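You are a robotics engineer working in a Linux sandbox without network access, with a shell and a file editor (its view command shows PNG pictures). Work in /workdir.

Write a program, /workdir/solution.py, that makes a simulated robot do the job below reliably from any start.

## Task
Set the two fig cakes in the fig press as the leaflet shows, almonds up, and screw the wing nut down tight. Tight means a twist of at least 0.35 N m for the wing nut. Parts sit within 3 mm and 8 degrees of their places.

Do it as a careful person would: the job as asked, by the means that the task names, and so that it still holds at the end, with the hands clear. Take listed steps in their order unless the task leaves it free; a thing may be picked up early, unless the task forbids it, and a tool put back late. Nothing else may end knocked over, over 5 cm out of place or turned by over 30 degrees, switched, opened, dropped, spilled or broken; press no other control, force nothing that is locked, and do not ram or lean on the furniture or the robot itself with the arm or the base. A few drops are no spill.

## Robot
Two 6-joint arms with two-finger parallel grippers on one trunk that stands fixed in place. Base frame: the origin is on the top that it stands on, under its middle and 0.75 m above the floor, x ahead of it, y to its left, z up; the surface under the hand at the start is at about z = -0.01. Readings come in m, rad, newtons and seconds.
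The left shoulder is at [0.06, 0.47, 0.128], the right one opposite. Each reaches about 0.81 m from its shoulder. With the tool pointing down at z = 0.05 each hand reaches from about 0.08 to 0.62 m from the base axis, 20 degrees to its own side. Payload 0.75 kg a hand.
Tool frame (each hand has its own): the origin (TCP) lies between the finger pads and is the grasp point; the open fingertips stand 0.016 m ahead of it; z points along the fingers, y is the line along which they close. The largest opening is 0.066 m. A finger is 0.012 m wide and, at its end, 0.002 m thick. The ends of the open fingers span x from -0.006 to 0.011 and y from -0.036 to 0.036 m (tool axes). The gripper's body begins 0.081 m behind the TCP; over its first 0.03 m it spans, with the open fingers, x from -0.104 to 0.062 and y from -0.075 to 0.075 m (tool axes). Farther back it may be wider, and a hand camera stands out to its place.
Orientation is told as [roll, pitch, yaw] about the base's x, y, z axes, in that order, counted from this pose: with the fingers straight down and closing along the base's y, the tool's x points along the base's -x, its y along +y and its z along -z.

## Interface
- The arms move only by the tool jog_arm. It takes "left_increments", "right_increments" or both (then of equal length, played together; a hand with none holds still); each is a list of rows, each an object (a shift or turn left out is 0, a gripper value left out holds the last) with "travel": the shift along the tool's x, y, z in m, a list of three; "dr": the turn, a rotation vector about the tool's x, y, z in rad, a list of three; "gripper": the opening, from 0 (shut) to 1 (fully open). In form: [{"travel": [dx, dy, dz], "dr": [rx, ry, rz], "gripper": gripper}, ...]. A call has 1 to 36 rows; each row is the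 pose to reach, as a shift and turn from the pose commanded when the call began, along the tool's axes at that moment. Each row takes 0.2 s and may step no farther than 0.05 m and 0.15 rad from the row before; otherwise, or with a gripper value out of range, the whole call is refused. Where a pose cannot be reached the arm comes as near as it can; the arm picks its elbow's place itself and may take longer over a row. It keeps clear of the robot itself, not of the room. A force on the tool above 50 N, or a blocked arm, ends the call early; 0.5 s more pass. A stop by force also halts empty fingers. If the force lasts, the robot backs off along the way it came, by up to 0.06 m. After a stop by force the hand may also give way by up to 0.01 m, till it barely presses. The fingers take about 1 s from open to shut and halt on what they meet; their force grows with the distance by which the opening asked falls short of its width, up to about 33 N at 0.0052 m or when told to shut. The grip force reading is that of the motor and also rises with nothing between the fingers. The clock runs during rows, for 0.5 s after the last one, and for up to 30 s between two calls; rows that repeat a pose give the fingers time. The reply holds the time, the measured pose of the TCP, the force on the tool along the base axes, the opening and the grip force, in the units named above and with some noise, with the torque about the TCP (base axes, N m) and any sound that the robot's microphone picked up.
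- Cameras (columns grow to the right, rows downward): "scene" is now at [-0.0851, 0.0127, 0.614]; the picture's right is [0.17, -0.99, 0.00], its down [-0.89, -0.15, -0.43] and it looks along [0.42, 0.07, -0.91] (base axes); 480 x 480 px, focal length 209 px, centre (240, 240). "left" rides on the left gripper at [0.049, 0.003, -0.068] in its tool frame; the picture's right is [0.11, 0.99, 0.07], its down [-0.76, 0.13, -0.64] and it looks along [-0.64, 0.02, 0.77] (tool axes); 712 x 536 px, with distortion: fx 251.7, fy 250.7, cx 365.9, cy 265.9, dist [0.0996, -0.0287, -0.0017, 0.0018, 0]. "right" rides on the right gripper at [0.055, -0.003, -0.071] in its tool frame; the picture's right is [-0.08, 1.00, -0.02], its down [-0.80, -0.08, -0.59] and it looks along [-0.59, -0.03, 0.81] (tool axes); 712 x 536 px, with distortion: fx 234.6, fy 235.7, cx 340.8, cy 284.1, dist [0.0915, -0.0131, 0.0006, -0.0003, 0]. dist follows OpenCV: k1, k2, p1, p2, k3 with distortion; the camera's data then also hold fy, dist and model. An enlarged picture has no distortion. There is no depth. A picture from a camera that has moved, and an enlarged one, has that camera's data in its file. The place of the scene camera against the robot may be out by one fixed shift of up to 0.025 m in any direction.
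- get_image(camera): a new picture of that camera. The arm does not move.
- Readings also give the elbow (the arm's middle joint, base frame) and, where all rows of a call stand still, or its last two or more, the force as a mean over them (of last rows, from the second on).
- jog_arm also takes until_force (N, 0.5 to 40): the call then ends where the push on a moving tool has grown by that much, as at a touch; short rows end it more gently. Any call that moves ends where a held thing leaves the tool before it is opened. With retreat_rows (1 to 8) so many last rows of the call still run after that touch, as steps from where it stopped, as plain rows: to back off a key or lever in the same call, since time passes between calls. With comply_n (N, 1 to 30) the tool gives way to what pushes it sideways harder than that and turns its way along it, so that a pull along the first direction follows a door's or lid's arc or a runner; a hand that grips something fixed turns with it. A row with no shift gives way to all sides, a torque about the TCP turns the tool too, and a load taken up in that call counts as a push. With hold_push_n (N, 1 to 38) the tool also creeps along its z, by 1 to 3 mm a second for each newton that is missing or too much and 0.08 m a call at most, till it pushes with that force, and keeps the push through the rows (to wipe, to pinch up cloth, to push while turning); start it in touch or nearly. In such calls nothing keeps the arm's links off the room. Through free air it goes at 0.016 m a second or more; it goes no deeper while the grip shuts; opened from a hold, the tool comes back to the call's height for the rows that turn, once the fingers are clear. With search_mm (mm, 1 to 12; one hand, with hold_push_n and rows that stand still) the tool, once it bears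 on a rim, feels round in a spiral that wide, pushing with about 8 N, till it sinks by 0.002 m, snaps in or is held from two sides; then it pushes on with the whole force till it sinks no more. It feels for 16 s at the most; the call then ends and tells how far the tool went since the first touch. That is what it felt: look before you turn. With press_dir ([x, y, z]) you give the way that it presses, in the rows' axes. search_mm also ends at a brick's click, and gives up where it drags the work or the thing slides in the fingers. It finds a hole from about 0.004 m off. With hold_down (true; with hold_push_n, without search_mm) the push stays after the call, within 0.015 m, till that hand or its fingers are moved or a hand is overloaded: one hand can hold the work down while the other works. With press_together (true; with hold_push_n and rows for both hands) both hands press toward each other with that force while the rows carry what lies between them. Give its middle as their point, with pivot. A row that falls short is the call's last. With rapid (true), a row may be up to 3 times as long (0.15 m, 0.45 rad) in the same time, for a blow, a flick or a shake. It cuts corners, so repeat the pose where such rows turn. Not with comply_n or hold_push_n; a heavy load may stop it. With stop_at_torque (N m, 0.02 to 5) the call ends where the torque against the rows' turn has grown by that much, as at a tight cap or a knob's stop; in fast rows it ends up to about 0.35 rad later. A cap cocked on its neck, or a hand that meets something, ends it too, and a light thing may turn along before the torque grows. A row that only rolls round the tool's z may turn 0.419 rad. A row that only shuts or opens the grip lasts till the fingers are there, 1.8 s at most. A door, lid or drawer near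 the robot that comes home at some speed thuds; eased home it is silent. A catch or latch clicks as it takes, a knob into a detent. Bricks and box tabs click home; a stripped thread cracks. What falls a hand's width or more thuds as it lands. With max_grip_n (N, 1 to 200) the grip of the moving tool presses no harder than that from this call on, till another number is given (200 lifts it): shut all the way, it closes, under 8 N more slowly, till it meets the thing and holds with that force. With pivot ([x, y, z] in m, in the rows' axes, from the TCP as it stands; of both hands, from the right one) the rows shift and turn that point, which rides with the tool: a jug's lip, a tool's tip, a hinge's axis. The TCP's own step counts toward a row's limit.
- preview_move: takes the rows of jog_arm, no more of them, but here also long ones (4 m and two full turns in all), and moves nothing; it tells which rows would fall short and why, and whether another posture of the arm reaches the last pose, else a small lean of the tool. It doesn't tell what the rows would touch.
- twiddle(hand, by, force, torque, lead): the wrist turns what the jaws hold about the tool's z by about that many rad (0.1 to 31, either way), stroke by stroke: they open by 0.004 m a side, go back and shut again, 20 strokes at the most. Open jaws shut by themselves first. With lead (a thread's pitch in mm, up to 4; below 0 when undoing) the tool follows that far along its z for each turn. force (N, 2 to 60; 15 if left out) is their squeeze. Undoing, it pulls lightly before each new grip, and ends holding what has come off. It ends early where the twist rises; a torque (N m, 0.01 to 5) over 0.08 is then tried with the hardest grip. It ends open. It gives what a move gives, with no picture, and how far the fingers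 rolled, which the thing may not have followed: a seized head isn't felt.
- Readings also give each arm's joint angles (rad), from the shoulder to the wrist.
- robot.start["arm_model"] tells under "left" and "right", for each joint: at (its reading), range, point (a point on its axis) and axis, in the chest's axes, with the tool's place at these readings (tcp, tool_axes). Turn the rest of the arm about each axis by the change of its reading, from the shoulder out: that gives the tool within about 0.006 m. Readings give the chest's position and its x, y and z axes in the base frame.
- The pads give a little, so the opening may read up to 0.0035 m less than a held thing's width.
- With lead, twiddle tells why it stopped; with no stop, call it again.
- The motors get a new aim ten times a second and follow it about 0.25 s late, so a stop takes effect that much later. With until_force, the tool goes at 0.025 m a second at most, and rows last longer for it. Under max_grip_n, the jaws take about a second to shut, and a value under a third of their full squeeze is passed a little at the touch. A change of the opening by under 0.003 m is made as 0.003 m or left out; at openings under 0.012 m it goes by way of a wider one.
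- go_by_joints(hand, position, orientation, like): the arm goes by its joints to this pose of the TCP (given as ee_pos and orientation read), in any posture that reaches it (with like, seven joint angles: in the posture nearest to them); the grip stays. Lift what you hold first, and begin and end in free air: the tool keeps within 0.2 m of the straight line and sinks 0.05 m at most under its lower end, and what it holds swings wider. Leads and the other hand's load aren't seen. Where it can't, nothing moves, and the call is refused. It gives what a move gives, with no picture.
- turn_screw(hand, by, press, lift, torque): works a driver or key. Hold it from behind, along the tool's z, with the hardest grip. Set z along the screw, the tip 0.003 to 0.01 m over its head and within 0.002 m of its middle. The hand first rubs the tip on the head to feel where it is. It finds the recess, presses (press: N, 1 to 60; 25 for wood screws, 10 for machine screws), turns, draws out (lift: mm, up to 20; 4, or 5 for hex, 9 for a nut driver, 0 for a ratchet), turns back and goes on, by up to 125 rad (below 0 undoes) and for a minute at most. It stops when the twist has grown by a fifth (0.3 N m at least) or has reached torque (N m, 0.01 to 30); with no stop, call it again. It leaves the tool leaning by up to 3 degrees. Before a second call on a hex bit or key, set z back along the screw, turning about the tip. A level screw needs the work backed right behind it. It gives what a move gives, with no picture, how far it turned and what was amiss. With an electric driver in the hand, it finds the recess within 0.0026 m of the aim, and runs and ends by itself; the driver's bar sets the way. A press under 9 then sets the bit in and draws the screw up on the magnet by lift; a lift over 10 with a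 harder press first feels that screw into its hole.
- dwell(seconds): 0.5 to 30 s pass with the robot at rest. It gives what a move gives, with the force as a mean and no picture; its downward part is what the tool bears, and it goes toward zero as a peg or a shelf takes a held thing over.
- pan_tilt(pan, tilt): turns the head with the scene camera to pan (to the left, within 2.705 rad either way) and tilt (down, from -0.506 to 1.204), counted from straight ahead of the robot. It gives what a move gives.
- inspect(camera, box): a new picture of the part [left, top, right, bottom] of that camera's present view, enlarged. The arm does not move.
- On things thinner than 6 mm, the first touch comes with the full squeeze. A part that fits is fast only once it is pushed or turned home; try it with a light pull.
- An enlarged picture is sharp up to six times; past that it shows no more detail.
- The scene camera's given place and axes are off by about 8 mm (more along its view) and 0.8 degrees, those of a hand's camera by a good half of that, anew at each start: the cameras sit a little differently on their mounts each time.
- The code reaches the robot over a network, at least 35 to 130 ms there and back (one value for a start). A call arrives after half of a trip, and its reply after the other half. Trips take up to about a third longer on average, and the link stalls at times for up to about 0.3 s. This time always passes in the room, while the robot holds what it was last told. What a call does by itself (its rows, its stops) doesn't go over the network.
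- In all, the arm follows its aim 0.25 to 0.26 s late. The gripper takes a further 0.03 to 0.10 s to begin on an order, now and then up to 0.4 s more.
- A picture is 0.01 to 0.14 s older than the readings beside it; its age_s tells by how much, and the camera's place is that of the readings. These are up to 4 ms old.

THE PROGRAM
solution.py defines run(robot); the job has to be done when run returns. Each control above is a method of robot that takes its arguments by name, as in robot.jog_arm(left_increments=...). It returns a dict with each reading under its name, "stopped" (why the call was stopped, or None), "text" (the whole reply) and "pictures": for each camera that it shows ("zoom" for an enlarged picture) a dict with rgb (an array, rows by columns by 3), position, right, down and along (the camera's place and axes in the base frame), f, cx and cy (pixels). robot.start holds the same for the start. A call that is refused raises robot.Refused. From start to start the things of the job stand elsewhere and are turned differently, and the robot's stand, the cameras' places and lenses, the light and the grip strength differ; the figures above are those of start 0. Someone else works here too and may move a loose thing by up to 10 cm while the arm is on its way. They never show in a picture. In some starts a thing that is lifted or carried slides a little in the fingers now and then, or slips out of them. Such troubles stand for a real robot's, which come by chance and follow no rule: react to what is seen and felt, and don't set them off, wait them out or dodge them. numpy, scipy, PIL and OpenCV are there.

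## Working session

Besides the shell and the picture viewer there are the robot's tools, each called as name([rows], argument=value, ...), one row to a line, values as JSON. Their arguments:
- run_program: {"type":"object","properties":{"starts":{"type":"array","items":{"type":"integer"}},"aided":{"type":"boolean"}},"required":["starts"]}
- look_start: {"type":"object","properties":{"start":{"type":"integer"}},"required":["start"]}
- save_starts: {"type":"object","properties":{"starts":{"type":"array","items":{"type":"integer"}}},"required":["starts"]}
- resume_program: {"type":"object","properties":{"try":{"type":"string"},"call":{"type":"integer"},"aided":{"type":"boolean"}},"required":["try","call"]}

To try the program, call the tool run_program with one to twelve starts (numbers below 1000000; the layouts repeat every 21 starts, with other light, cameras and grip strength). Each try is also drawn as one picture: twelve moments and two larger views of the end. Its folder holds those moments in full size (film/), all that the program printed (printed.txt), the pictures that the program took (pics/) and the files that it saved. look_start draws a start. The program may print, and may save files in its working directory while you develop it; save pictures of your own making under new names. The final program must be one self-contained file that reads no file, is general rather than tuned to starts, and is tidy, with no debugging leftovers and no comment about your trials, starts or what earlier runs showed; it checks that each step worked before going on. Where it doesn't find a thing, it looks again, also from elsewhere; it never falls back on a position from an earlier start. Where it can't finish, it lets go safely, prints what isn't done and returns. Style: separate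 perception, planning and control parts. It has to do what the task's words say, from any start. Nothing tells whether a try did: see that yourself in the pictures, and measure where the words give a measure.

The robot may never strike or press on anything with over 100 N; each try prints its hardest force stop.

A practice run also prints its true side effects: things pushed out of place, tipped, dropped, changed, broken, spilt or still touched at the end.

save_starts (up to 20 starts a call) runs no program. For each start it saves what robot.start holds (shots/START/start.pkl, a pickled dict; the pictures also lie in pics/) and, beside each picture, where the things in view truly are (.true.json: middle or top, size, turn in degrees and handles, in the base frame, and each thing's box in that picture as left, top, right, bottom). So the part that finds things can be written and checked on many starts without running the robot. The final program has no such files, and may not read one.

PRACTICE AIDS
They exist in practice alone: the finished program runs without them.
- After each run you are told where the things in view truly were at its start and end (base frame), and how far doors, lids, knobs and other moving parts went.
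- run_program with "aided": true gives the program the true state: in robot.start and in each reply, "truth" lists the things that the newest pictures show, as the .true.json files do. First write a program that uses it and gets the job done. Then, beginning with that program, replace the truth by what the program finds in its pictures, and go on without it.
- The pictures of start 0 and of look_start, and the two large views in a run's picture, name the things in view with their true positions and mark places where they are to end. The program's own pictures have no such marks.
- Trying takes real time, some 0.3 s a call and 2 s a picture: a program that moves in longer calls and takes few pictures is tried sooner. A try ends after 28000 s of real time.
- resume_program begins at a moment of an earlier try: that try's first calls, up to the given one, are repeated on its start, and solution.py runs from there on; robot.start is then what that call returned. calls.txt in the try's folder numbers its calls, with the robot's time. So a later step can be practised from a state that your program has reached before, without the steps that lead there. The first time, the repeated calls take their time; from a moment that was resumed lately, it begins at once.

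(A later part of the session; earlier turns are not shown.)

```bash
cd /workdir && ls && wc -l src/*.py && cat build.sh && ls tools exp
```

```text
__pycache__
build.sh
exp
pics
runs
shots
solution.py
src
src_bak_019
src_bak_031
src_bak_033
start0
tools
   152 src/00_geometry.py
   154 src/05_solids.py
    91 src/10_parts.py
   270 src/20_views.py
   133 src/25_fit.py
   114 src/27_search.py
   242 src/30_world.py
   364 src/40_plan.py
    56 src/45_leaflet.py
   252 src/50_control.py
    68 src/55_cameras.py
   217 src/60_skills.py
   176 src/70_press.py
   175 src/80_job.py
  2464 total
#!/bin/bash
cd /workdir; cat src/*.py "$@" > solution.py; python3 -m py_compile solution.py
exp:
common.py
debug.py
drop.py
e1.py
e2.py
e3.py
n1.py
p1.py
p2.py

tools:
brief.py
cal0.py
data.py
dims.py
draw.py
drops.py
finger.py
grid.py
lint.py
load.py
lookouts.py
lying.py
mem.py
mock.py
mont.py
past.py
plantest.py
plot.py
refits.py
reg0.py
selfc.py
slides.py
strays.py
sub.py
survey.py
tight.py
wholes.py
```

```bash
cd /workdir && cat src/00_geometry.py src/05_solids.py src/10_parts.py
```

```text
"""Assembles the fig press: moulds, cakes, followers, bar, spring, washer and wing nut.

The file has five parts: geometry, perception, planning, control and the job itself.
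Lengths are in m, angles in rad; a pose is a 4 x 4 matrix in the base frame.
"""
import copy
import itertools
from dataclasses import dataclass, field, replace
from functools import cached_property, lru_cache

import cv2
import numpy as np
from scipy.optimize import least_squares
from scipy.spatial.transform import Rotation

MM = 0.001
DEG = np.pi / 180
HANDS = ("left", "right")
SIDES = np.array([1, -1])
UP = np.array([0.0, 0.0, 1.0])
LEVEL = np.array([1.0, 1.0, 0.0])
TOOL_DOWN = np.diag([-1.0, 1.0, -1.0])


class Trouble(Exception):
    """A step did not work out; it may be tried again after a new look."""


# ======================================================================================
# Geometry
# ======================================================================================

def unit(v):
    return v / (np.linalg.norm(v, axis=-1, keepdims=True) + 1e-12)


def wrap(angle, period=2 * np.pi):
    return (angle + period / 2) % period - period / 2


def about(axis, angle):
    """Rotation matrices about coordinate axis 0, 1 or 2."""
    angle = np.asarray(angle, float)
    i, j = (axis + 1) % 3, (axis + 2) % 3
    out = np.zeros(angle.shape + (3, 3))
    out[..., axis, axis] = 1
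    out[..., i, i] = out[..., j, j] = np.cos(angle)
    out[..., j, i] = np.sin(angle)
    out[..., i, j] = -np.sin(angle)
    return out


def turn(vector):
    return cv2.Rodrigues(np.asarray(vector, float))[0]


def turn_vector(matrix):
    return Rotation.from_matrix(matrix).as_rotvec()


def pose(position=(0, 0, 0), rotation=np.eye(3)):
    position, rotation = np.asarray(position, float), np.asarray(rotation, float)
    out = np.zeros(np.broadcast_shapes(position.shape[:-1], rotation.shape[:-2]) + (4, 4))
    out[..., :3, :3], out[..., :3, 3], out[..., 3, 3] = rotation, position, 1
    return out


def inverse(frame):
    back = np.swapaxes(frame[..., :3, :3], -1, -2)
    return pose(-(back @ frame[..., :3, 3:])[..., 0], back)


def carry(frame, points):
    """Points given in a frame (or in each of several), told in that frame's parent."""
    return points @ np.swapaxes(frame[..., :3, :3], -1, -2) + (
        frame[:3, 3] if frame.ndim == 2 else frame[..., None, :3, 3])


def shifted(frame, vector):
    return pose(vector) @ frame


def raised(frame, height):
    return shifted(frame, np.multiply.outer(height, UP))


def yaw_of(frame):
    return np.arctan2(frame[1, 0], frame[0, 0])


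def tilt_of(frame):
    return np.arccos(np.clip(frame[2, 2], -1, 1))


class Kinematics:
    """One arm. Its angles: waist, shoulder, elbow, forearm roll, wrist pitch, wrist roll."""

    FLANGE = np.array([[0.0, 0, 1], [0, 1, 0], [-1, 0, 0]])

    def __init__(self, model, chest):
        self.offsets, self.foot, self.flawless = np.zeros(6), np.eye(4), self
        real = [i for i, axis in enumerate(model["axis"]) if np.any(axis)]
        points = np.array(model["point"])[real] + chest
        tool = pose(np.add(model["tcp"], chest), np.transpose(model["tool_axes"]))
        self.shoulder = points[1]
        self.upper = np.linalg.norm(points[2] - points[1])
        self.fore = np.linalg.norm(points[4] - points[2])
        self.hand = np.linalg.norm(tool[:3, 3] - points[4])
        angles = self.solve(tool)
        nudged = self.tool(angles + 0.1 * np.eye(6))[:, :3, :3]
        axes = turn_vector(nudged @ tool[:3, :3].T)
        sign = np.sign(np.sum(axes * np.array(model["axis"])[real], axis=1))
        spans = np.array(model["range"])[real] - np.array(model["at"])[real, None]
        self.limits = np.sort(angles[:, None] + sign[:, None] * spans, axis=1)

    def with_errors(self, offsets, shift, tilt):
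        """The same arm with its joints' zeros off, and its foot shifted and tilted."""
        arm = copy.copy(self)
        arm.offsets = offsets
        arm.foot = pose(self.shoulder + shift, turn([*tilt, 0])) @ pose(-self.shoulder)
        return arm

    def tool(self, q):
        q = q + self.offsets
        upper_arm = about(2, q[..., 0]) @ about(1, q[..., 1])
        forearm = upper_arm @ about(1, q[..., 2] - np.pi / 2)
        hand = forearm @ about(0, q[..., 3]) @ about(1, q[..., 4]) @ about(0, q[..., 5])
        position = self.upper * upper_arm[..., 2] + self.fore * forearm[..., 0] + self.hand * hand[..., 0]
        return self.foot @ pose(self.shoulder + position, hand @ self.FLANGE)

    def solve(self, tool):
        """Angles for tool poses, with the elbow up; NaN where a pose is too far."""
        tool = inverse(self.foot) @ tool
        wrist = tool[..., :3, 3] - self.hand * tool[..., :3, 2] - self.shoulder
        waist = np.arctan2(wrist[..., 1], wrist[..., 0])
        out, high = np.hypot(wrist[..., 0], wrist[..., 1]), wrist[..., 2]
        cos = (out ** 2 + high ** 2 - self.upper ** 2 - self.fore ** 2) / (2 * self.upper * self.fore)
        elbow = np.arccos(np.where(np.abs(cos) < 1, cos, np.nan))
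        shoulder = np.arctan2(out, high) - np.arctan2(
            self.fore * np.sin(elbow), self.upper + self.fore * cos)
        forearm = about(2, waist) @ about(1, shoulder + elbow - np.pi / 2)
        m = np.swapaxes(forearm, -1, -2) @ tool[..., :3, :3] @ self.FLANGE.T
        return np.stack([waist, shoulder, elbow, np.arctan2(m[..., 1, 0], -m[..., 2, 0]),
                         np.arctan2(np.hypot(m[..., 1, 0], m[..., 2, 0]), m[..., 0, 0]),
                         np.arctan2(m[..., 0, 1], m[..., 0, 2])], axis=-1) - self.offsets

    def spare(self, q):
        """How far the angles are from their nearest limit; below 0 where out of reach."""
        room = np.minimum(q - self.limits[:, 0], self.limits[:, 1] - q).min(axis=-1)
        return np.nan_to_num(room, nan=-1.0)


class Prism:
    """A convex solid between two polygons with matching corners; marks are lines drawn on it."""

    bore = None

    def __init__(self, first, second, marks=()):
        first, second = np.asarray(first, float), np.asarray(second, float)
        self.marks = list(marks)
        self.corners = np.vstack([first, second])
        self.middle = self.corners.mean(axis=0)
        ahead = np.roll(np.arange(len(first)), -1)
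        caps = [np.cross(cap, cap[ahead]).sum(axis=0) for cap in (first, second)]
        normals = unit(np.vstack([np.cross(first[ahead] - first, second - first)] + caps))
        anchors = np.vstack([first, first[0], second[0]])
        normals *= np.sign(np.sum(normals * (anchors - self.middle), axis=1, keepdims=True))
        self.planes = normals, np.sum(normals * anchors, axis=1)
        self.lines = [*zip(first, first[ahead]), *zip(second, second[ahead]), *zip(first, second)]

    def moved(self, x, z):
        return Prism(*np.split(self.corners + (x, 0, z), 2), [np.add(mark, (x, 0, z)) for mark in self.marks])

    def edges(self, eye, spacing):
        """Points along the solid's edges, hidden ones too, and the edges' directions there."""
        return dotted(self.lines + self.marks, spacing)

    def distance(self, points):
        """About how far points are outside; below 0 inside."""
        outside = (points @ self.planes[0].T - self.planes[1]).max(axis=-1)
        return outside if self.bore is None else np.maximum(outside, -self.bore.distance(points))

    def span(self, points, eye, swell):
        """The shares of the way from each point to the eye where it enters and leaves the solid."""
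        gap = self.planes[1] + swell - points @ self.planes[0].T
        rate = (eye - points) @ self.planes[0].T + 1e-12
        share = gap / rate
        return np.where(rate < 0, share, 0).max(axis=1), np.where(rate > 0, share, 1).min(axis=1)

    def hides(self, points, eye, swell):
        """Whether the solid, swollen a little, stands between each point and the eye."""
        enter, leave = self.span(points, eye, swell)
        inside = leave - enter
        if self.bore is not None:
            first, last = self.bore.span(points, eye, -swell)
            inside -= np.maximum(np.minimum(leave, last) - np.maximum(enter, first), 0)
        return inside > 1e-5


class Drum(Prism):
    """An upright cylinder or cone, with or without a bore; low and high are (radius, height)."""

    def __init__(self, low, high, bore=0.0, x=0.0, foot_shows=True, marks=()):
        self.low, self.high, self.x = low, high, x
        self.bore_radius, self.foot_shows = bore, foot_shows
        super().__init__(self._ring(*low, 24)[0], self._ring(*high, 24)[0], marks)
        self.rings = [high] + [low] * foot_shows
        if bore:
            self.bore = Drum((1.01 * bore, -999), (1.01 * bore, 999), x=x)
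            self.rings += [(bore, height) for _, height in self.rings]

    def moved(self, x, z):
        return Drum(np.add(self.low, (0, z)), np.add(self.high, (0, z)), self.bore_radius, self.x + x,
                    self.foot_shows, [np.add(mark, (x, 0, z)) for mark in self.marks])

    def _ring(self, radius, height, count):
        axes = about(2, np.arange(count) * 2 * np.pi / count)
        return radius * axes[..., 0] + (self.x, 0, height), axes[..., 1]

    def edges(self, eye, spacing):
        parts = [self._ring(r, z, max(int(2 * np.pi * r / spacing), 8)) for r, z in self.rings]
        (r0, z0), (r1, z1) = self.low, self.high
        ratio = (r0 + (r1 - r0) * (eye[2] - z0) / (z1 - z0)) / np.hypot(eye[0] - self.x, eye[1])
        sides = about(2, np.arctan2(eye[1], eye[0] - self.x) + np.arccos(np.clip(ratio, -1, 1)) * SIDES)
        flanks = [(r0 * side + (self.x, 0, z0), r1 * side + (self.x, 0, z1)) for side in sides[..., 0]]
        return joined(parts + [dotted(flanks * int(abs(ratio) < 1) + self.marks, spacing)])


def joined(parts):
    return tuple(np.concatenate(column) for column in zip(*parts))


def dotted(lines, spacing):
    """Evenly spaced points along a list of lines, and the lines' directions there."""
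    starts, ends = np.reshape(lines, (-1, 2, 3)).swapaxes(0, 1)
    reached = np.cumsum(np.linalg.norm(ends - starts, axis=1))
    marks = np.arange(spacing / 2, reached.max(initial=0), spacing)
    line = np.searchsorted(reached, marks)
    directions = unit(ends - starts)[line]
    return ends[line] - directions * (reached[line] - marks)[:, None], directions


def loop(points):
    return list(zip(points, np.roll(points, -1, axis=0)))


def extruded(outline, axis, low, high, marks=()):
    """A polygon drawn out along a coordinate axis."""
    return Prism(*[np.insert(np.asarray(outline, float), axis, at, axis=1) for at in (low, high)], marks)


def box(x, y, z, marks=()):
    return extruded([(x[0], y[0]), (x[1], y[0]), (x[1], y[1]), (x[0], y[1])], 2, *z, marks)


@dataclass(eq=False)
class Thing:
    """A shape, which is a list of solids drawn in mm, at a pose and a scale."""

    kind: str
    solids: list
    frame: np.ndarray
    scale: float = 1.0
    quality: float = 0.0

    @property
    def position(self):
        return self.frame[:3, 3]

    def at(self, frame):
        return replace(self, frame=frame)

    def outward(self, points):
        return carry(self.frame, np.asarray(points, float) * (self.scale * MM))

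    def inward(self, points):
        return carry(inverse(self.frame), points) / (self.scale * MM)

    def corners(self):
        return self.outward(np.vstack([solid.corners for solid in self.solids]))

    def middle(self):
        corners = np.vstack([solid.corners for solid in self.solids])
        return self.outward((corners.min(axis=0) + corners.max(axis=0)) / 2)

    def radius(self):
        return np.linalg.norm(self.corners() - self.middle(), axis=1).max()

    def distance(self, points):
        local = self.inward(points)
        return np.min([solid.distance(local) for solid in self.solids], axis=0) * self.scale * MM

    def hides(self, points, eye, swell=-0.15):
        points, eye = self.inward(points), self.inward(eye)
        return np.any([solid.hides(points, eye, swell) for solid in self.solids], axis=0)

    def outline(self, eye, spacing):
        """The points of its edges that an eye sees, about spacing mm apart in its view, and their directions."""
        points, tangents = joined([solid.edges(self.inward(eye), spacing) for solid in self.solids])
        rays, points = points - self.inward(eye), self.outward(points)
        seen = np.flatnonzero(~self.hides(points, eye))
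        cells = np.round(unit(rays[seen]) * np.linalg.norm(rays.mean(axis=0)) / (0.7 * spacing))
        seen = seen[np.unique(cells @ (1, 1e4, 1e8), return_index=True)[1]]
        return points[seen], tangents[seen] @ self.frame[:3, :3].T


# ======================================================================================
# The things of the job, drawn in mm at their nominal size, each with its foot at z = 0
# ======================================================================================

def mirrored(outline):
    return [np.array(outline) * (side, 1) for side in SIDES]


def oval(x, z, long, short):
    angles = np.arange(16) * np.pi / 8
    return np.column_stack([x + long * np.cos(angles), short * np.sin(angles), np.full(16, z)])


def leaflet_print():
    """Points on and around the leaflet's face, and whether there is white paper at each."""
    x, up = np.mgrid[-245:246:14, -35:340:14].reshape(2, -1)
    sheet, *drawings = [(left < x) & (x < right) & (low < up) & (up < high) for left, right, low, high in (
        (-210, 210, 0, 301), (23, 179, 13, 78), (-140, -62, 22, 72), (-183, -113, 193, 225), (-97, 60, 97, 115))]
    return np.column_stack([x, up * np.sin(28 * DEG), up * np.cos(28 * DEG)]), sheet & ~np.any(drawings, axis=0)


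def boss(x):
    return [Drum((25.7, PLATE_TOP), (25.7, BOSS_TOP - 1.4), x=x, foot_shows=False),
            Drum((25.7, BOSS_TOP - 1.4), (24.6, BOSS_TOP), x=x, foot_shows=False)]


PLATE_TOP, BOSS_TOP, BOSS_X, STUD_TOP = 28, 34, 70, 167.5
CAKE_WIDTH, CAKE_TOP, ALMOND_RING = 50, 26.2, 13.5
STUD_TIP = [Drum((4, 148), (4, STUD_TOP - 3), foot_shows=False),
            Drum((4, STUD_TOP - 3), (2.7, STUD_TOP), foot_shows=False)]
ALMONDS = [line for axes in about(2, np.arange(5) * 72 * DEG)
           for line in loop(oval(ALMOND_RING, CAKE_TOP + 0.6, 5.8, 3.4) @ axes.T)]

PEGS = [Drum((3, 8), (3, 24)), Drum((4, 8), (4, 22), x=65)]

SHAPES = {
    "base": [box((-124.2, 124.2), (-54.4, 54.4), (0, PLATE_TOP - 2)), *boss(BOSS_X), *boss(-BOSS_X),
             Drum((11.1, PLATE_TOP), (11.1, 31), foot_shows=False),
             Drum((3.8, 31), (3.9, 148), foot_shows=False), *STUD_TIP],
    "mould": [Drum((29.4, 0), (29.4, 48), bore=27)],
    "cake": [Drum((25, 0), (25, 24)), Drum((25, 24), (23, CAKE_TOP), foot_shows=False, marks=ALMONDS)],
    "follower": [Drum((25.5, 0), (25.5, 17)), box((-15, 15), (-10.5, 10.5), (17, 34)),
                 *[extruded(cheek, 0, -15, 15) for cheek in mirrored(
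                     [(10.4, 17), (19.9, 17), (19.9, 44.5), (18.4, 46), (11.9, 46), (10.4, 44.5)])]],
    "bar": [box((-100, 100), (-10, 10), (0, 18), loop(oval(0, 18, 4.7, 4.7)) + loop(oval(0, 0, 4.7, 4.7)))],
    "spring": [Drum((8.7, 0), (8.7, 30), bore=4.7)],
    "washer": [Drum((13, 0), (13, 5), bore=4.5)],
    "nut": [Drum((10.3, 0), (9, 14.7), bore=4.3),
            *[extruded(wing, 1, -1.65, 1.65) for wing in mirrored(
                [(8, 3.2), (19.2, 5.5), (27, 16.7), (24.5, 26), (15.8, 26), (8, 11.3)])]],
    "peg board": [box((-100, 100), (-40, 40), (0, 8))],
    "fig board": [box((-85, 85), (-44.5, 44.5), (0, 10))],
    "crock": [Drum((62, 0), (86, 73)), Drum((86, 73), (74, 145), bore=64, foot_shows=False)],
    "leaflet": [extruded([(0, 0), (192, 0), (141.4, 266)], 0, -210, 210)],
}

# Seen from the side, the spring shows its coils rather than straight flanks.
COILS = [line for z in np.linspace(1.5, 28.5, 8) for line in loop(oval(0, z, 8.6, 8.6))]
LYING_SHAPES = {**SHAPES, "spring": [Drum((8.4, 0), (8.4, 30), bore=4.7, marks=COILS)]}

# The turn about its own z after which a thing looks the same again; 0 for round things.
PERIODS = {"base": np.pi, "mould": 0, "cake": 72 * DEG, "follower": np.pi, "bar": np.pi, "spring": 0,
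           "washer": 0, "nut": np.pi, "peg board": np.pi, "fig board": np.pi, "crock": 0}


def finger_pieces(width, first, second):
    """Both fingers between two cuts, each given as x from, x to, inner y, outer y and z."""
    def cut(side, x0, x1, inner, outer, z):
        return [(x, side * (width / MM / 2 + y), z)
                for x, y in ((x0, inner), (x1, inner), (x1, outer), (x0, outer))]

    return [Prism(cut(side, *first), cut(side, *second)) for side in SIDES]


OPENING = 66 * MM
FINGER_TIP, FINGER_KNUCKLE, FINGER_ROOT = (
    (-1.3, 8.7, 0, 0.2, 16), (-18.2, 17.6, 4.6, 23.6, -31), (-30, 33, 7.8, 25.5, -64))
HAND_BODY = [box((-36, 20), (-74, 74), (-100, -64)), box((-108, -36), (-25, 25), (-135, -81)),
             Drum((42, -230), (42, -100))]
HAND_CAMERA = box((40, 64), (-12, 12), (-95, -64))
ARM_FOOT = [box((-160, 106), (-110, 110), (-10, -4)), Drum((108, 0), (108, 76)), Drum((80, 0), (80, 95)),
            Drum((58, 0), (58, 170)), box((-160, 0), (-55, 55), (0, 75))]
MAST = [Drum((52, -10), (52, 50)), extruded([(35, 0), (-130, 600), (-200, 600), (-35, 0)], 1, -35, 35)]
ROBOT_BODY = [Thing("robot", ARM_FOOT, pose((0.06, y, 0))) for y in 0.47 * SIDES] + [Thing("robot", MAST, pose())]


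def hand_shape(width):
    return (finger_pieces(width, FINGER_TIP, FINGER_KNUCKLE)
            + finger_pieces(width, FINGER_KNUCKLE, FINGER_ROOT) + HAND_BODY)
```

```bash
cd /workdir && cat src/20_views.py src/25_fit.py src/27_search.py
```

```text
# ======================================================================================
# Perception: pictures and self-calibration
# ======================================================================================

class View:
    """A picture with its lens and its camera's pose (x right, y down, z along the view)."""

    def __init__(self, picture, frame=None):
        self.rgb = np.ascontiguousarray(picture["rgb"], dtype=np.uint8)
        self.size = np.array(self.rgb.shape[1::-1])
        self.focal = np.array([picture["f"], picture.get("fy", picture["f"])])
        self.centre = np.array([picture["cx"], picture["cy"]]) - 0.5
        self.dist = np.array(picture.get("dist", np.zeros(5)), float)
        left, _, right = np.linalg.svd(np.stack([picture[k] for k in ("right", "down", "along")], 1))
        self.told = pose(picture["position"], left @ right)
        self.frame = self.told if frame is None else frame
        self.riders = []

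    @property
    def eye(self):
        return self.frame[:3, 3]

    def project(self, points):
        """Pixels of points, and whether they lie in the picture."""
        local = (points - self.eye) @ self.frame[:3, :3]
        flat = local[..., :2] / np.maximum(local[..., 2:], 1e-3)
        seen = local[..., 2] > 0.01
        if self.dist.any():
            x, y = flat[..., 0], flat[..., 1]
            k1, k2, p1, p2 = self.dist[:4]
            rr = np.minimum(x * x + y * y, 2.6)
            seen &= rr < 2.6
            gain = 1 + rr * (k1 + k2 * rr)
            flat = np.stack([x * gain + 2 * p1 * x * y + p2 * (rr + 2 * x * x),
                             y * gain + 2 * p2 * x * y + p1 * (rr + 2 * y * y)], axis=-1)
        pixels = self.centre + self.focal * flat
        return pixels, seen & np.all((pixels > 1) & (pixels < self.size - 2), axis=-1)

    def sample(self, points):
        """Colours at a grid of points, and where they are in the picture."""
        pixels, seen = self.project(points)
        return cv2.remap(self.rgb, pixels.astype(np.float32), None, cv2.INTER_LINEAR), seen


def stretched(camera, squash):
    """A camera's pose as seen from a squashed thing, were all space stretched to undo the squash."""
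    return pose(camera[:3, 3] / squash, squash[:, None] * camera[:3, :3])


def meet_level(frame, rays, height):
    """Where rays, given in a camera's frame, meet a level plane."""
    rays = rays @ frame[:3, :3].T
    return frame[:3, 3] + rays * (height - frame[2, 3]) / rays[..., 2:]


def blur(image, sigma):
    return cv2.GaussianBlur(image, (0, 0), sigma)


def slopes(image, sigma):
    """How the colours change from pixel to pixel, to the right and downward."""
    light = blur(np.log(image.astype(np.float32) + 20), sigma)
    return [cv2.Sobel(light, -1, dx, 1 - dx, scale=1 / 8) for dx in (1, 0)]


@lru_cache(maxsize=4)
def slopes_of(view):
    return slopes(view.rgb, 1.0)


class TopView:
    """Pictures laid out on a level plane, one cell to the mm; rows run along x."""

    CORNER = np.array([-0.2, -0.65])
    SHAPE = (1000, 1400)
    WAYS = 8

    def __init__(self, views, height):
        self.views, self.height, self.frame, self.eye = views, height, views[0].frame, views[0].eye
        self.rgb = np.zeros(self.SHAPE + (3,), np.uint8)
        self.source = np.zeros(self.SHAPE, np.uint8)
        cells = np.stack(np.indices(self.SHAPE, np.int16), axis=-1)
        for number, view in enumerate(views, 1):
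            rows, columns = 10 * np.array(np.nonzero(view.project(self.points(cells[::10, ::10]))[1]))
            for row in range(max(rows.min() - 20, 0), min(rows.max() + 20, len(cells)), 100) if len(rows) else ():
                part = np.s_[row:row + 100, max(columns.min() - 20, 0):columns.max() + 20]
                colours, seen = view.sample(self.points(cells[part]))
                self.rgb[part][seen] = colours[seen]
                self.source[part][seen] = number

    def points(self, cells):
        level = np.full(cells.shape[:-1] + (1,), self.height)
        return np.concatenate([self.CORNER + MM * cells, level], axis=-1)

    def rays(self, cells):
        return carry(inverse(self.frame), self.points(cells))

    @cached_property
    def edges(self):
        """How strong an edge runs through each cell, and its direction."""
        cos = sin = 0
        for channel in cv2.split(self.rgb):
            dy, dx = slopes(channel, 0.8)
            cos, sin = cos + dy * dy - dx * dx, sin - 2 * dx * dy
        step = np.hypot(cos, sin) ** 0.5
        seams = cv2.morphologyEx(self.source, cv2.MORPH_GRADIENT, np.ones((7, 7))) > 0
        return ~seams * step / (step + 0.04), np.arctan2(sin, cos) / 2


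def grain(rgb, usable):
    """The fine pattern of a picture, evened out in brightness and contrast."""
    weight = usable.astype(np.float32)
    light = np.log(rgb.astype(np.float32) + 10).mean(axis=-1)

    def mean(image, sigma):
        return blur(image * weight, sigma) / (blur(weight, sigma) + 1e-4)

    fine = mean(light, 0.9) - mean(light, 4)
    return weight * fine / np.sqrt(mean(fine * fine, 5) + 0.003 ** 2)


def match_patches(pattern, usable, reference, reach, half):
    """Finds patches of one pattern in another: their cells in both, and each match's sharpness."""
    margin = half + reach
    whole = cv2.blur(usable.astype(np.float32), (2 * half + 1,) * 2) > 0.9
    found = []
    for i, j in margin + 20 * np.argwhere(whole[margin:-margin:20, margin:-margin:20]):
        fit = cv2.matchTemplate(reference[i - margin:i + margin + 1, j - margin:j + margin + 1],
                                pattern[i - half:i + half + 1, j - half:j + half + 1],
                                cv2.TM_CCOEFF_NORMED)
        a, b = np.unravel_index(fit.argmax(), fit.shape)
        if fit[a, b] < 0.3 or min(a, b) == 0 or max(a, b) == 2 * reach:
            continue
        c = fit[a - 1:a + 2, b - 1:b + 2].astype(float)
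        mixed = (c[0, 2] + c[2, 0] - c[0, 0] - c[2, 2]) / 4
        bend = np.array([[2 * c[1, 1] - c[0, 1] - c[2, 1], mixed],
                         [mixed, 2 * c[1, 1] - c[1, 0] - c[1, 2]]])
        if np.linalg.eigvalsh(bend)[0] > 1e-3:
            peak = np.linalg.solve(bend, [(c[2, 1] - c[0, 1]) / 2, (c[1, 2] - c[1, 0]) / 2])
            found.append(((i, j), np.clip(peak, -1, 1) + (i + a - reach, j + b - reach),
                          np.linalg.cholesky(bend / 0.25).T))
    return [np.array(column, float) for column in zip(*found)]


class Calibration:
    """The arms' errors, the cameras' true mounts and the table's height.

    They are fitted so that the table's grain, as the hand cameras see it from several
    postures, falls on the grain that the scene camera sees.
    """

    SCENE_SPREAD = [15 * MM] * 3 + [0.7 * DEG] * 3 + [8 * MM]
    JOINT_SPREAD = [2 * DEG, 0.6 * DEG, 0.6 * DEG, 4 * DEG, 2 * DEG, 2 * DEG]
    FOOT_SPREAD = [2.5 * MM, 2.5 * MM, 1 * MM, 0.4 * DEG, 0.4 * DEG]
    MOUNT_SPREAD = [4 * MM] * 3 + [0.3 * DEG] * 3
    USUAL_TABLE = -0.006

    def __init__(self, arms, scene_views):
        self.arms = arms
        self.spread = np.array(self.SCENE_SPREAD + 2 * (self.JOINT_SPREAD + self.FOOT_SPREAD + self.MOUNT_SPREAD))
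        self.errors = np.zeros(len(self.spread))
        self.top = TopView(scene_views, self.USUAL_TABLE)
        self.reference = grain(self.top.rgb, self.top.source > 0)
        self.told_mounts, self.mounts = {}, {}
        self.shots = []
        self.matches = {}

    @property
    def table(self):
        return self.USUAL_TABLE + self.errors[6]

    @property
    def scene_camera(self):
        return self.top.frame @ pose(self.errors[:3], turn(self.errors[3:6]))

    def _arm_errors(self, hand):
        return self.errors[7:].reshape(2, -1)[HANDS.index(hand)]

    def true_arm(self, hand):
        """The kinematics that lead from the read angles to the tool's true pose."""
        return self.arms[hand].with_errors(*np.split(self._arm_errors(hand)[:11], [6, 9]))

    def mount(self, hand):
        """The hand camera's true pose in the tool's frame."""
        error = self._arm_errors(hand)[11:]
        return self.mounts[hand] @ pose(error[:3], turn(error[3:]))

    def hand_camera(self, hand, angles):
        return self.true_arm(hand).tool(angles) @ self.mount(hand)

    def angles_at(self, hand, view):
        """The read joint angles at a picture; its camera's axes are finer than the readings."""
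        return self.arms[hand].solve(view.told @ inverse(self.told_mounts[hand]))

    def add(self, hand, shots):
        """Takes in a hand's pictures, each with its joint angles; tells in how many the table was known again."""
        angles, view = shots[0]
        self.told_mounts.setdefault(hand, inverse(self.arms[hand].tool(angles)) @ view.told)
        self.mounts.setdefault(hand, self.told_mounts[hand])
        self.shots += [(hand, self.angles_at(hand, view), view) for _, view in shots]
        for swing in np.array([0, 5, -5, 0]) * DEG:
            for index in range(len(self.shots) - len(shots), len(self.shots)):
                reach, swing = (20, 0.0) if self.matched(hand) >= 2 else (60, swing)
                if index not in self.matches and self._match(index, reach, 26, 2.5, 0.2, swing):
                    self._solve()
                    self._match(index, 6, 18, 1.2, 0.45)
                    self._solve()
        return self.matched(hand)

    def matched(self, hand):
        return sum(self.shots[index][0] == hand for index in self.matches)

    def polish(self):
        """Pins each camera's place by its open fingers, matches all pictures anew, and fits again."""
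        fingers = Thing("fingers", hand_shape(OPENING)[:2], pose())
        for number, hand in enumerate(HANDS):
            views = [view for owner, _, view in self.shots if owner == hand][:4]
            for view in views:
                view.frame = self.mount(hand)
            seen = fit(fingers, views, freedom(level=1 * MM, height=1 * MM))
            if seen.quality > 0.3:
                self.mounts[hand] = shifted(self.mount(hand), -seen.position)
                self._arm_errors(hand)[11:] = 0
                self.spread[7:].reshape(2, -1)[number, 11:14] = 0.15 * MM
        self._solve()
        for index in range(len(self.shots)):
            self._match(index, 5, 18, 0.9, 0.4)
        self._solve()

    def _match(self, index, reach, half, tolerance, share, swing=0.0):
        hand, angles, view = self.shots[index]
        frame = self.hand_camera(hand, angles)
        view.frame = pose(frame[:3, 3], about(2, swing) @ frame[:3, :3])
        cells = np.stack(np.indices(np.array(TopView.SHAPE) // 4), axis=-1) * 4 + 1.5
        ground = meet_level(self.scene_camera, self.top.rays(cells), self.table)
        pixels, seen = view.project(ground)
        seen &= unit(view.eye - ground)[..., 2] > 0.55
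        size = TopView.SHAPE[::-1]
        laid = cv2.remap(view.rgb, cv2.resize(pixels.astype(np.float32), size), None, cv2.INTER_LINEAR)
        seen = cv2.resize(seen.astype(np.float32), size) > 0.99
        light = laid.max(axis=-1)
        usable = seen & (cv2.erode(light, np.ones((7, 7))) > 0.55 * np.percentile(light[seen], 80))
        self.matches.pop(index, None)
        found = match_patches(grain(laid, usable), usable, self.reference, reach, half)
        if not found or len(found[0]) < 25:
            return False
        own, known, sharpness = found
        agree = cv2.findHomography(own, known, cv2.RANSAC, tolerance, maxIters=5000)[1][:, 0] > 0
        if agree.sum() < max(25, share * len(own)):
            return False
        ground = meet_level(self.scene_camera, self.top.rays(own[agree]), self.table)
        self.matches[index] = (carry(inverse(view.frame), ground),
                               self.top.rays(known[agree]), sharpness[agree])
        return True

    def _misses(self, scaled):
        self.errors = scaled * self.spread
        scene, out = self.scene_camera, []
        for index, (own, known, sharpness) in self.matches.items():
            camera = self.hand_camera(*self.shots[index][:2])
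            miss = meet_level(camera, own, self.table) - meet_level(scene, known, self.table)
            miss = np.einsum("nij,nj->ni", sharpness, miss[:, :2]).ravel() / (0.3 * MM)
            out.append(0.3 * miss / (1 + miss * miss) ** 0.25)
        return np.concatenate(out + [scaled])

    def _solve(self):
        result = least_squares(self._misses, self.errors / self.spread, max_nfev=40, ftol=1e-5)
        self.errors = result.x * self.spread


# ======================================================================================
# Perception: fitting a shape to the edges in pictures
# ======================================================================================

def find_edges(view, pixels, normals, reach, most=6):
    """Colour steps across each outline point: their offsets in pixels and strengths, 0 to 1."""
    offsets = np.arange(-int(reach) - 2, int(reach) + 3)
    spots = (pixels[:, None] + offsets[:, None] * normals[:, None]).astype(np.float32)
    dx, dy = [cv2.remap(slope, spots, None, cv2.INTER_LINEAR) for slope in slopes_of(view)]
    nx, ny = normals[:, 0, None, None], normals[:, 1, None, None]
    across = np.linalg.norm(dx * nx + dy * ny, axis=-1)
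    along = np.linalg.norm(dy * nx - dx * ny, axis=-1)[:, 1:-1]
    before, here, after = across[:, :-2], across[:, 1:-1], across[:, 2:]
    step = np.maximum(here - 1.5 * along, 0) * (here > before) * (here >= after)
    places = offsets[1:-1] + np.clip(0.5 * (before - after) / (before - 2 * here + after - 1e-9), -1, 1)
    best = np.argsort(-step, axis=1)[:, :most]
    step = np.take_along_axis(step, best, axis=1)
    return np.take_along_axis(places, best, axis=1), step / (step + 0.015)


def outline_evidence(thing, view, others, reach, spacing):
    """For each outline point in sight: how it moves with the thing, and the edges found near it.

    Moves are a shift, a turn and a growth about the thing's middle. Offsets are in m.
    """
    points, tangents = thing.outline(view.eye, spacing)
    seen = view.project(points)[1]
    for other in others:
        seen &= ~other.hides(points, view.eye)
    for rider in view.riders:
        seen &= ~rider.hides(points, view.eye, 0.8)
    points, tangents = points[seen], tangents[seen]
    if len(points) < 4:
        return None
    pixels = view.project(points)[0]
    flow = (view.project(points[:, None] + 1e-5 * np.eye(3))[0] - pixels[:, None]) / 1e-5
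    normals = unit(np.einsum("ni,nij->nj", tangents, flow))[:, ::-1] * (1, -1)
    push = np.einsum("nij,nj->ni", flow, normals)
    pixel = 1 / np.linalg.norm(push, axis=1)
    push, arms = unit(push), points - thing.middle()
    moves = np.column_stack([push, np.cross(arms, push), np.sum(arms * push, axis=1)])
    places, strengths = find_edges(view, pixels, normals, max(reach / np.median(pixel), 3))
    return moves, places * pixel[:, None], strengths, pixel


def moved(thing, step):
    middle = thing.middle()
    rotation, growth = turn(step[3:6]), 1 + step[6]
    position = middle + step[:3] + growth * rotation @ (thing.position - middle)
    return replace(thing, frame=pose(position, rotation @ thing.frame[:3, :3]),
                   scale=thing.scale * growth)


def best_random_step(moves, places, strengths, home, width, tolerance, rng):
    """Searches, with shrinking random steps, for the step that lays most points on edges."""
    best = np.zeros(moves.shape[1])
    span = np.abs(places).max() + 3 * tolerance
    marks = np.linspace(-span, span, 161)
    for shrink, count in ((1.0, 3000), (0.45, 800), (0.2, 800), (0.1, 400)):
        blurred = tolerance * (0.4 + 1.2 * shrink)
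        table = np.max(strengths[..., None] * np.exp(
            -0.5 * ((places[..., None] - marks) / blurred) ** 2), axis=1)
        steps = np.vstack([best, best + width * shrink * rng.normal(size=(count, len(best)))])
        slots = np.clip((steps @ moves.T + span) * (80 / span) + 0.5, 0, 160).astype(int)
        scores = table[np.arange(len(table)), slots].mean(axis=1)
        best = steps[np.argmax(scores - 0.002 * np.sum((steps - home) ** 2, axis=1))]
    return best


def fit(thing, views, freedom, others=(), points=350, in_sight=0.15):
    """Moves a thing until its outline lies on the pictures' edges.

    Each row of freedom is a likely error of the first guess: a shift, a turn and a growth.
    The quality of the result is the share of its outline that edges bear out.
    """
    rng = np.random.default_rng(0)
    others = [other for other in others if other is not thing]
    spacing = max(len(thing.outline(views[0].eye, 2.0)[0]) * 2.0 / points, 0.5)
    points = len(thing.outline(views[0].eye, spacing)[0])
    doubt = np.linalg.norm(freedom * ([1] * 3 + [0.7 * thing.radius()] * 4), axis=1).max()
    gone, quality = np.zeros(len(freedom)), 0.0
    for width in (1.0, 0.35, 0.12, 0.0, 0.0):
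        found = [outline_evidence(thing, view, others, 3 * width * doubt + 1.2 * MM, spacing)
                 for view in views]
        if not any(found):
            return replace(thing, quality=0.0)
        moves, places, strengths, pixel = joined([part for part in found if part])
        moves, step = moves @ freedom.T, np.zeros(len(freedom))
        fine = np.hypot(0.6 * pixel, 0.15 * MM)
        if width:
            tolerance = max(0.3 * width * doubt, np.median(fine))
            step = best_random_step(moves, places, strengths, -gone, width, tolerance, rng)
        for loose in (2.0, 1.5, 1.0, 1.0) if width < 0.2 else ():
            misses = places - (moves @ step)[:, None]
            support = strengths * np.exp(-0.5 * (misses / (loose * fine[:, None])) ** 2)
            miss = np.take_along_axis(misses, support.argmax(axis=1)[:, None], axis=1)[:, 0]
            weighted = moves.T * support.max(axis=1) / fine ** 2 * 0.3
            step = step + np.linalg.solve(weighted @ moves + np.eye(len(step)),
                                          weighted @ miss - gone - step)
            quality = support.max(axis=1).sum() / max(len(miss), in_sight * points)
        thing, gone = moved(thing, step @ freedom), gone + step
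    return replace(thing, quality=quality)


def freedom(level=0.0, height=0.0, tilt=0.0, yaw=0.0, growth=0.0):
    rows = np.diag([level, level, height, tilt, tilt, yaw, growth])
    return rows[rows.any(axis=1)]


def along_sight(thing, camera, length):
    """The freedom of a thing to be nearer to a camera, or farther from it."""
    return np.append(length * unit(thing.middle() - camera[:3, 3]), np.zeros(4))


def best_fit(guesses, views, doubt, others=()):
    """The one of several first guesses that the pictures bear out best."""
    return max((fit(guess, views, doubt, others, points=200) for guess in guesses),
               key=lambda found: found.quality)


def with_almonds(cake, views):
    """The cake, turned end for end and about its axis so that its almonds lie as they are seen."""
    ends = [cake, cake.at(cake.frame @ pose(CAKE_TOP * cake.scale * MM * UP, about(0, np.pi)))]
    near, view = max(itertools.product(ends, views),
                     key=lambda pair: pair[0].frame[:3, 2] @ unit(pair[1].eye - cake.middle()))
    angles = np.arange(0, 360, 6) * DEG
    colours = view.sample(near.outward(about(2, angles) @ (ALMOND_RING, 0, CAKE_TOP))[None])[0][0]
    wave = np.mean(np.log(colours + 10.0).mean(axis=-1) * np.exp(5j * angles))
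    if abs(wave) < 0.05:
        return ends[near is cake]
    return near.at(near.frame @ pose(rotation=about(2, np.angle(wave) / 5)))


# ======================================================================================
# Perception: searching the table for a thing
# ======================================================================================

def spread_edges(top, cells):
    """The top view's edges in each direction, widened by so many cells, less what is usual around them."""
    disc = cv2.getStructuringElement(cv2.MORPH_ELLIPSE, (2 * int(cells / 2) + 1,) * 2)
    strength, direction = top.edges
    spread = np.empty((top.WAYS, *top.SHAPE), np.float32)
    for way in range(top.WAYS):
        wide = blur(cv2.dilate(strength * cv2.pow(np.cos(direction - way * np.pi / top.WAYS), 8), disc), 0.4 * cells)
        spread[way] = wide - 0.7 * cv2.blur(wide, (int(10 * cells),) * 2)
    return spread


def likely_places(top, poses, area, stride):
    """Slides a thing, in each of some poses, over an area; the best places, block by block."""
    eye, found = top.eye, []
    edges = spread_edges(top, stride / MM * (eye[2] - top.height) / (eye[2] - poses[0].position[2]))
    lines = [np.arange(low, high, stride) for low, high in np.transpose(area)]
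    blocks = [np.array_split(line, len(line) // 64 + 1) for line in lines]
    for xs, ys, thing in itertools.product(*blocks, poses):
        centre = np.array([xs.mean(), ys.mean(), 0])
        points, tangents = thing.outline(eye - centre, 2.2 * stride / MM)
        gain = (eye[2] - top.height) / (eye[2] - points[:, 2:])
        rays = points + centre - eye
        flat = tangents - rays * tangents[:, 2:] / rays[:, 2:]
        ways = np.round(np.arctan2(flat[:, 1], flat[:, 0]) * top.WAYS / np.pi).astype(int) % top.WAYS
        rows, columns = [
            np.clip((eye[i] + gain * (line + points[:, i, None] - eye[i]) - top.CORNER[i]) / MM + 0.5,
                    0, top.SHAPE[i] - 1).astype(int) for i, line in enumerate((xs, ys))]
        cells = ((ways[:, None] * top.SHAPE[0] + rows) * top.SHAPE[1])[:, :, None] + columns[:, None]
        scores = edges.take(cells).mean(axis=0)
        for _ in range(2):
            i, j = np.unravel_index(scores.argmax(), scores.shape)
            found.append((scores[i, j], thing, (xs[i], ys[j], 0)))
            scores[max(i - 8, 0):i + 9, max(j - 8, 0):j + 9] = -1
    for score, thing, place in sorted(found, key=lambda item: -item[0]):
        yield replace(thing, frame=shifted(thing.frame, place), quality=score)


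def overlap(a, b):
    """Whether two things would have to stand in one another."""
    def holds(one, other):
        middle = one.inward(other.middle())
        return any(np.max(solid.planes[0] @ middle - solid.planes[1]) < 1 for solid in one.solids)

    return holds(a, b) or holds(b, a)


def in_line(thing, other, eye):
    """Whether an eye sees a thing mostly within the outline of another."""
    beyond = eye + 1.3 * (thing.outline(eye, 4.0)[0] - eye)
    return other.hides(beyond, eye, 2.0).mean() > 0.55


def views_of(thing, views):
    points = np.vstack([thing.outline(views[0].eye, 10.0)[0], thing.middle()])
    return [view for view in views if view.project(points)[1].any()] or views[:1]


def search(top, models, area, known=(), tries=5, growth=0.0, depth=0.0, tilt=0.0, settle=None):
    """Looks for any of some models, each resting at x = y = 0, under all turns; best first.

    settle, if given, moves a first guess along the line of sight onto what lies under it, or rejects it.
    """
    radius = models[0].radius()
    stride = max(1.5 * MM, 0.042 * radius + 0.6 * MM)
    poses = []
    for model in models:
        period = PERIODS[model.kind] if abs(model.frame[2, 2]) > 0.99 else 2 * np.pi
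        yaws = np.linspace(0, period, int(period * radius / (1.7 * stride)) + 1, endpoint=False)
        poses += [model.at(frame) for frame in pose(rotation=about(2, yaws)) @ model.frame]
    guesses, visited = [], top.eye[None]
    for guess in likely_places(top, poses, area, stride):
        if np.linalg.norm(visited - guess.middle(), axis=1).min() < radius / 2:
            continue
        visited = np.vstack([visited, guess.middle()])
        guess = settle(guess, top.eye) if settle else guess
        if guess and not any(overlap(guess, other) or other.hides(guess.corners(), top.eye).mean() > 0.6
                             for other in known):
            guesses.append(guess)
        if len(guesses) == tries:
            break
    doubt = freedom(level=0.7 * stride, tilt=tilt, yaw=stride / radius, growth=growth)
    found = [fit(guess, views_of(guess, top.views), np.vstack([doubt, along_sight(guess, top.frame, depth)]),
                 known, points=200, in_sight=0.6) for guess in guesses]
    return sorted(found, key=lambda thing: -thing.quality)


def search_print(view, model, points, white, area):
    """Looks for a printed thing that faces the robot, by how white a picture is at its white points."""
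    whiteness = np.maximum(view.rgb @ (-0.25, -0.25, 1.0), 0)
    pattern, rng = unit(white - white.mean()), np.random.default_rng(0)
    strides = np.array([20 * MM, 20 * MM, 10 * DEG, 0.05])

    def likeness(guesses, image):
        frames = pose(np.insert(guesses[:, :2], 2, model.position[2], axis=1),
                      about(2, guesses[:, 2]) * guesses[:, 3, None, None])
        pixels = np.clip(view.project(carry(frames, points * MM))[0] + 0.5, 0, view.size - 1).astype(int)
        shades = image[pixels[..., 1], pixels[..., 0]]
        return unit(shades - shades.mean(axis=1, keepdims=True)) @ pattern

    spans = zip([*area[0], -140 * DEG, 1.0], [*area[1], -39 * DEG, 1.01], strides)
    guesses = np.mgrid[[slice(*span) for span in spans]].reshape(4, -1).T
    for sigma, kept in ((2.5, 30), (1.5, 10), (1.0, 3), (0.7, 1), (0.7, 1)):
        image = blur(whiteness, sigma)
        scores = np.concatenate([likeness(some, image) for some in np.array_split(guesses, len(guesses) // 300)])
        best = guesses[np.argsort(-scores)[:kept]]
        guesses = np.resize(best, (1500, 4)) + rng.normal(size=(1500, 4)) * strides * sigma / 4
    x, y, yaw, scale = best[0]
    return replace(model, frame=pose((x, y, model.position[2]), about(2, yaw)), scale=scale, quality=scores.max())
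```

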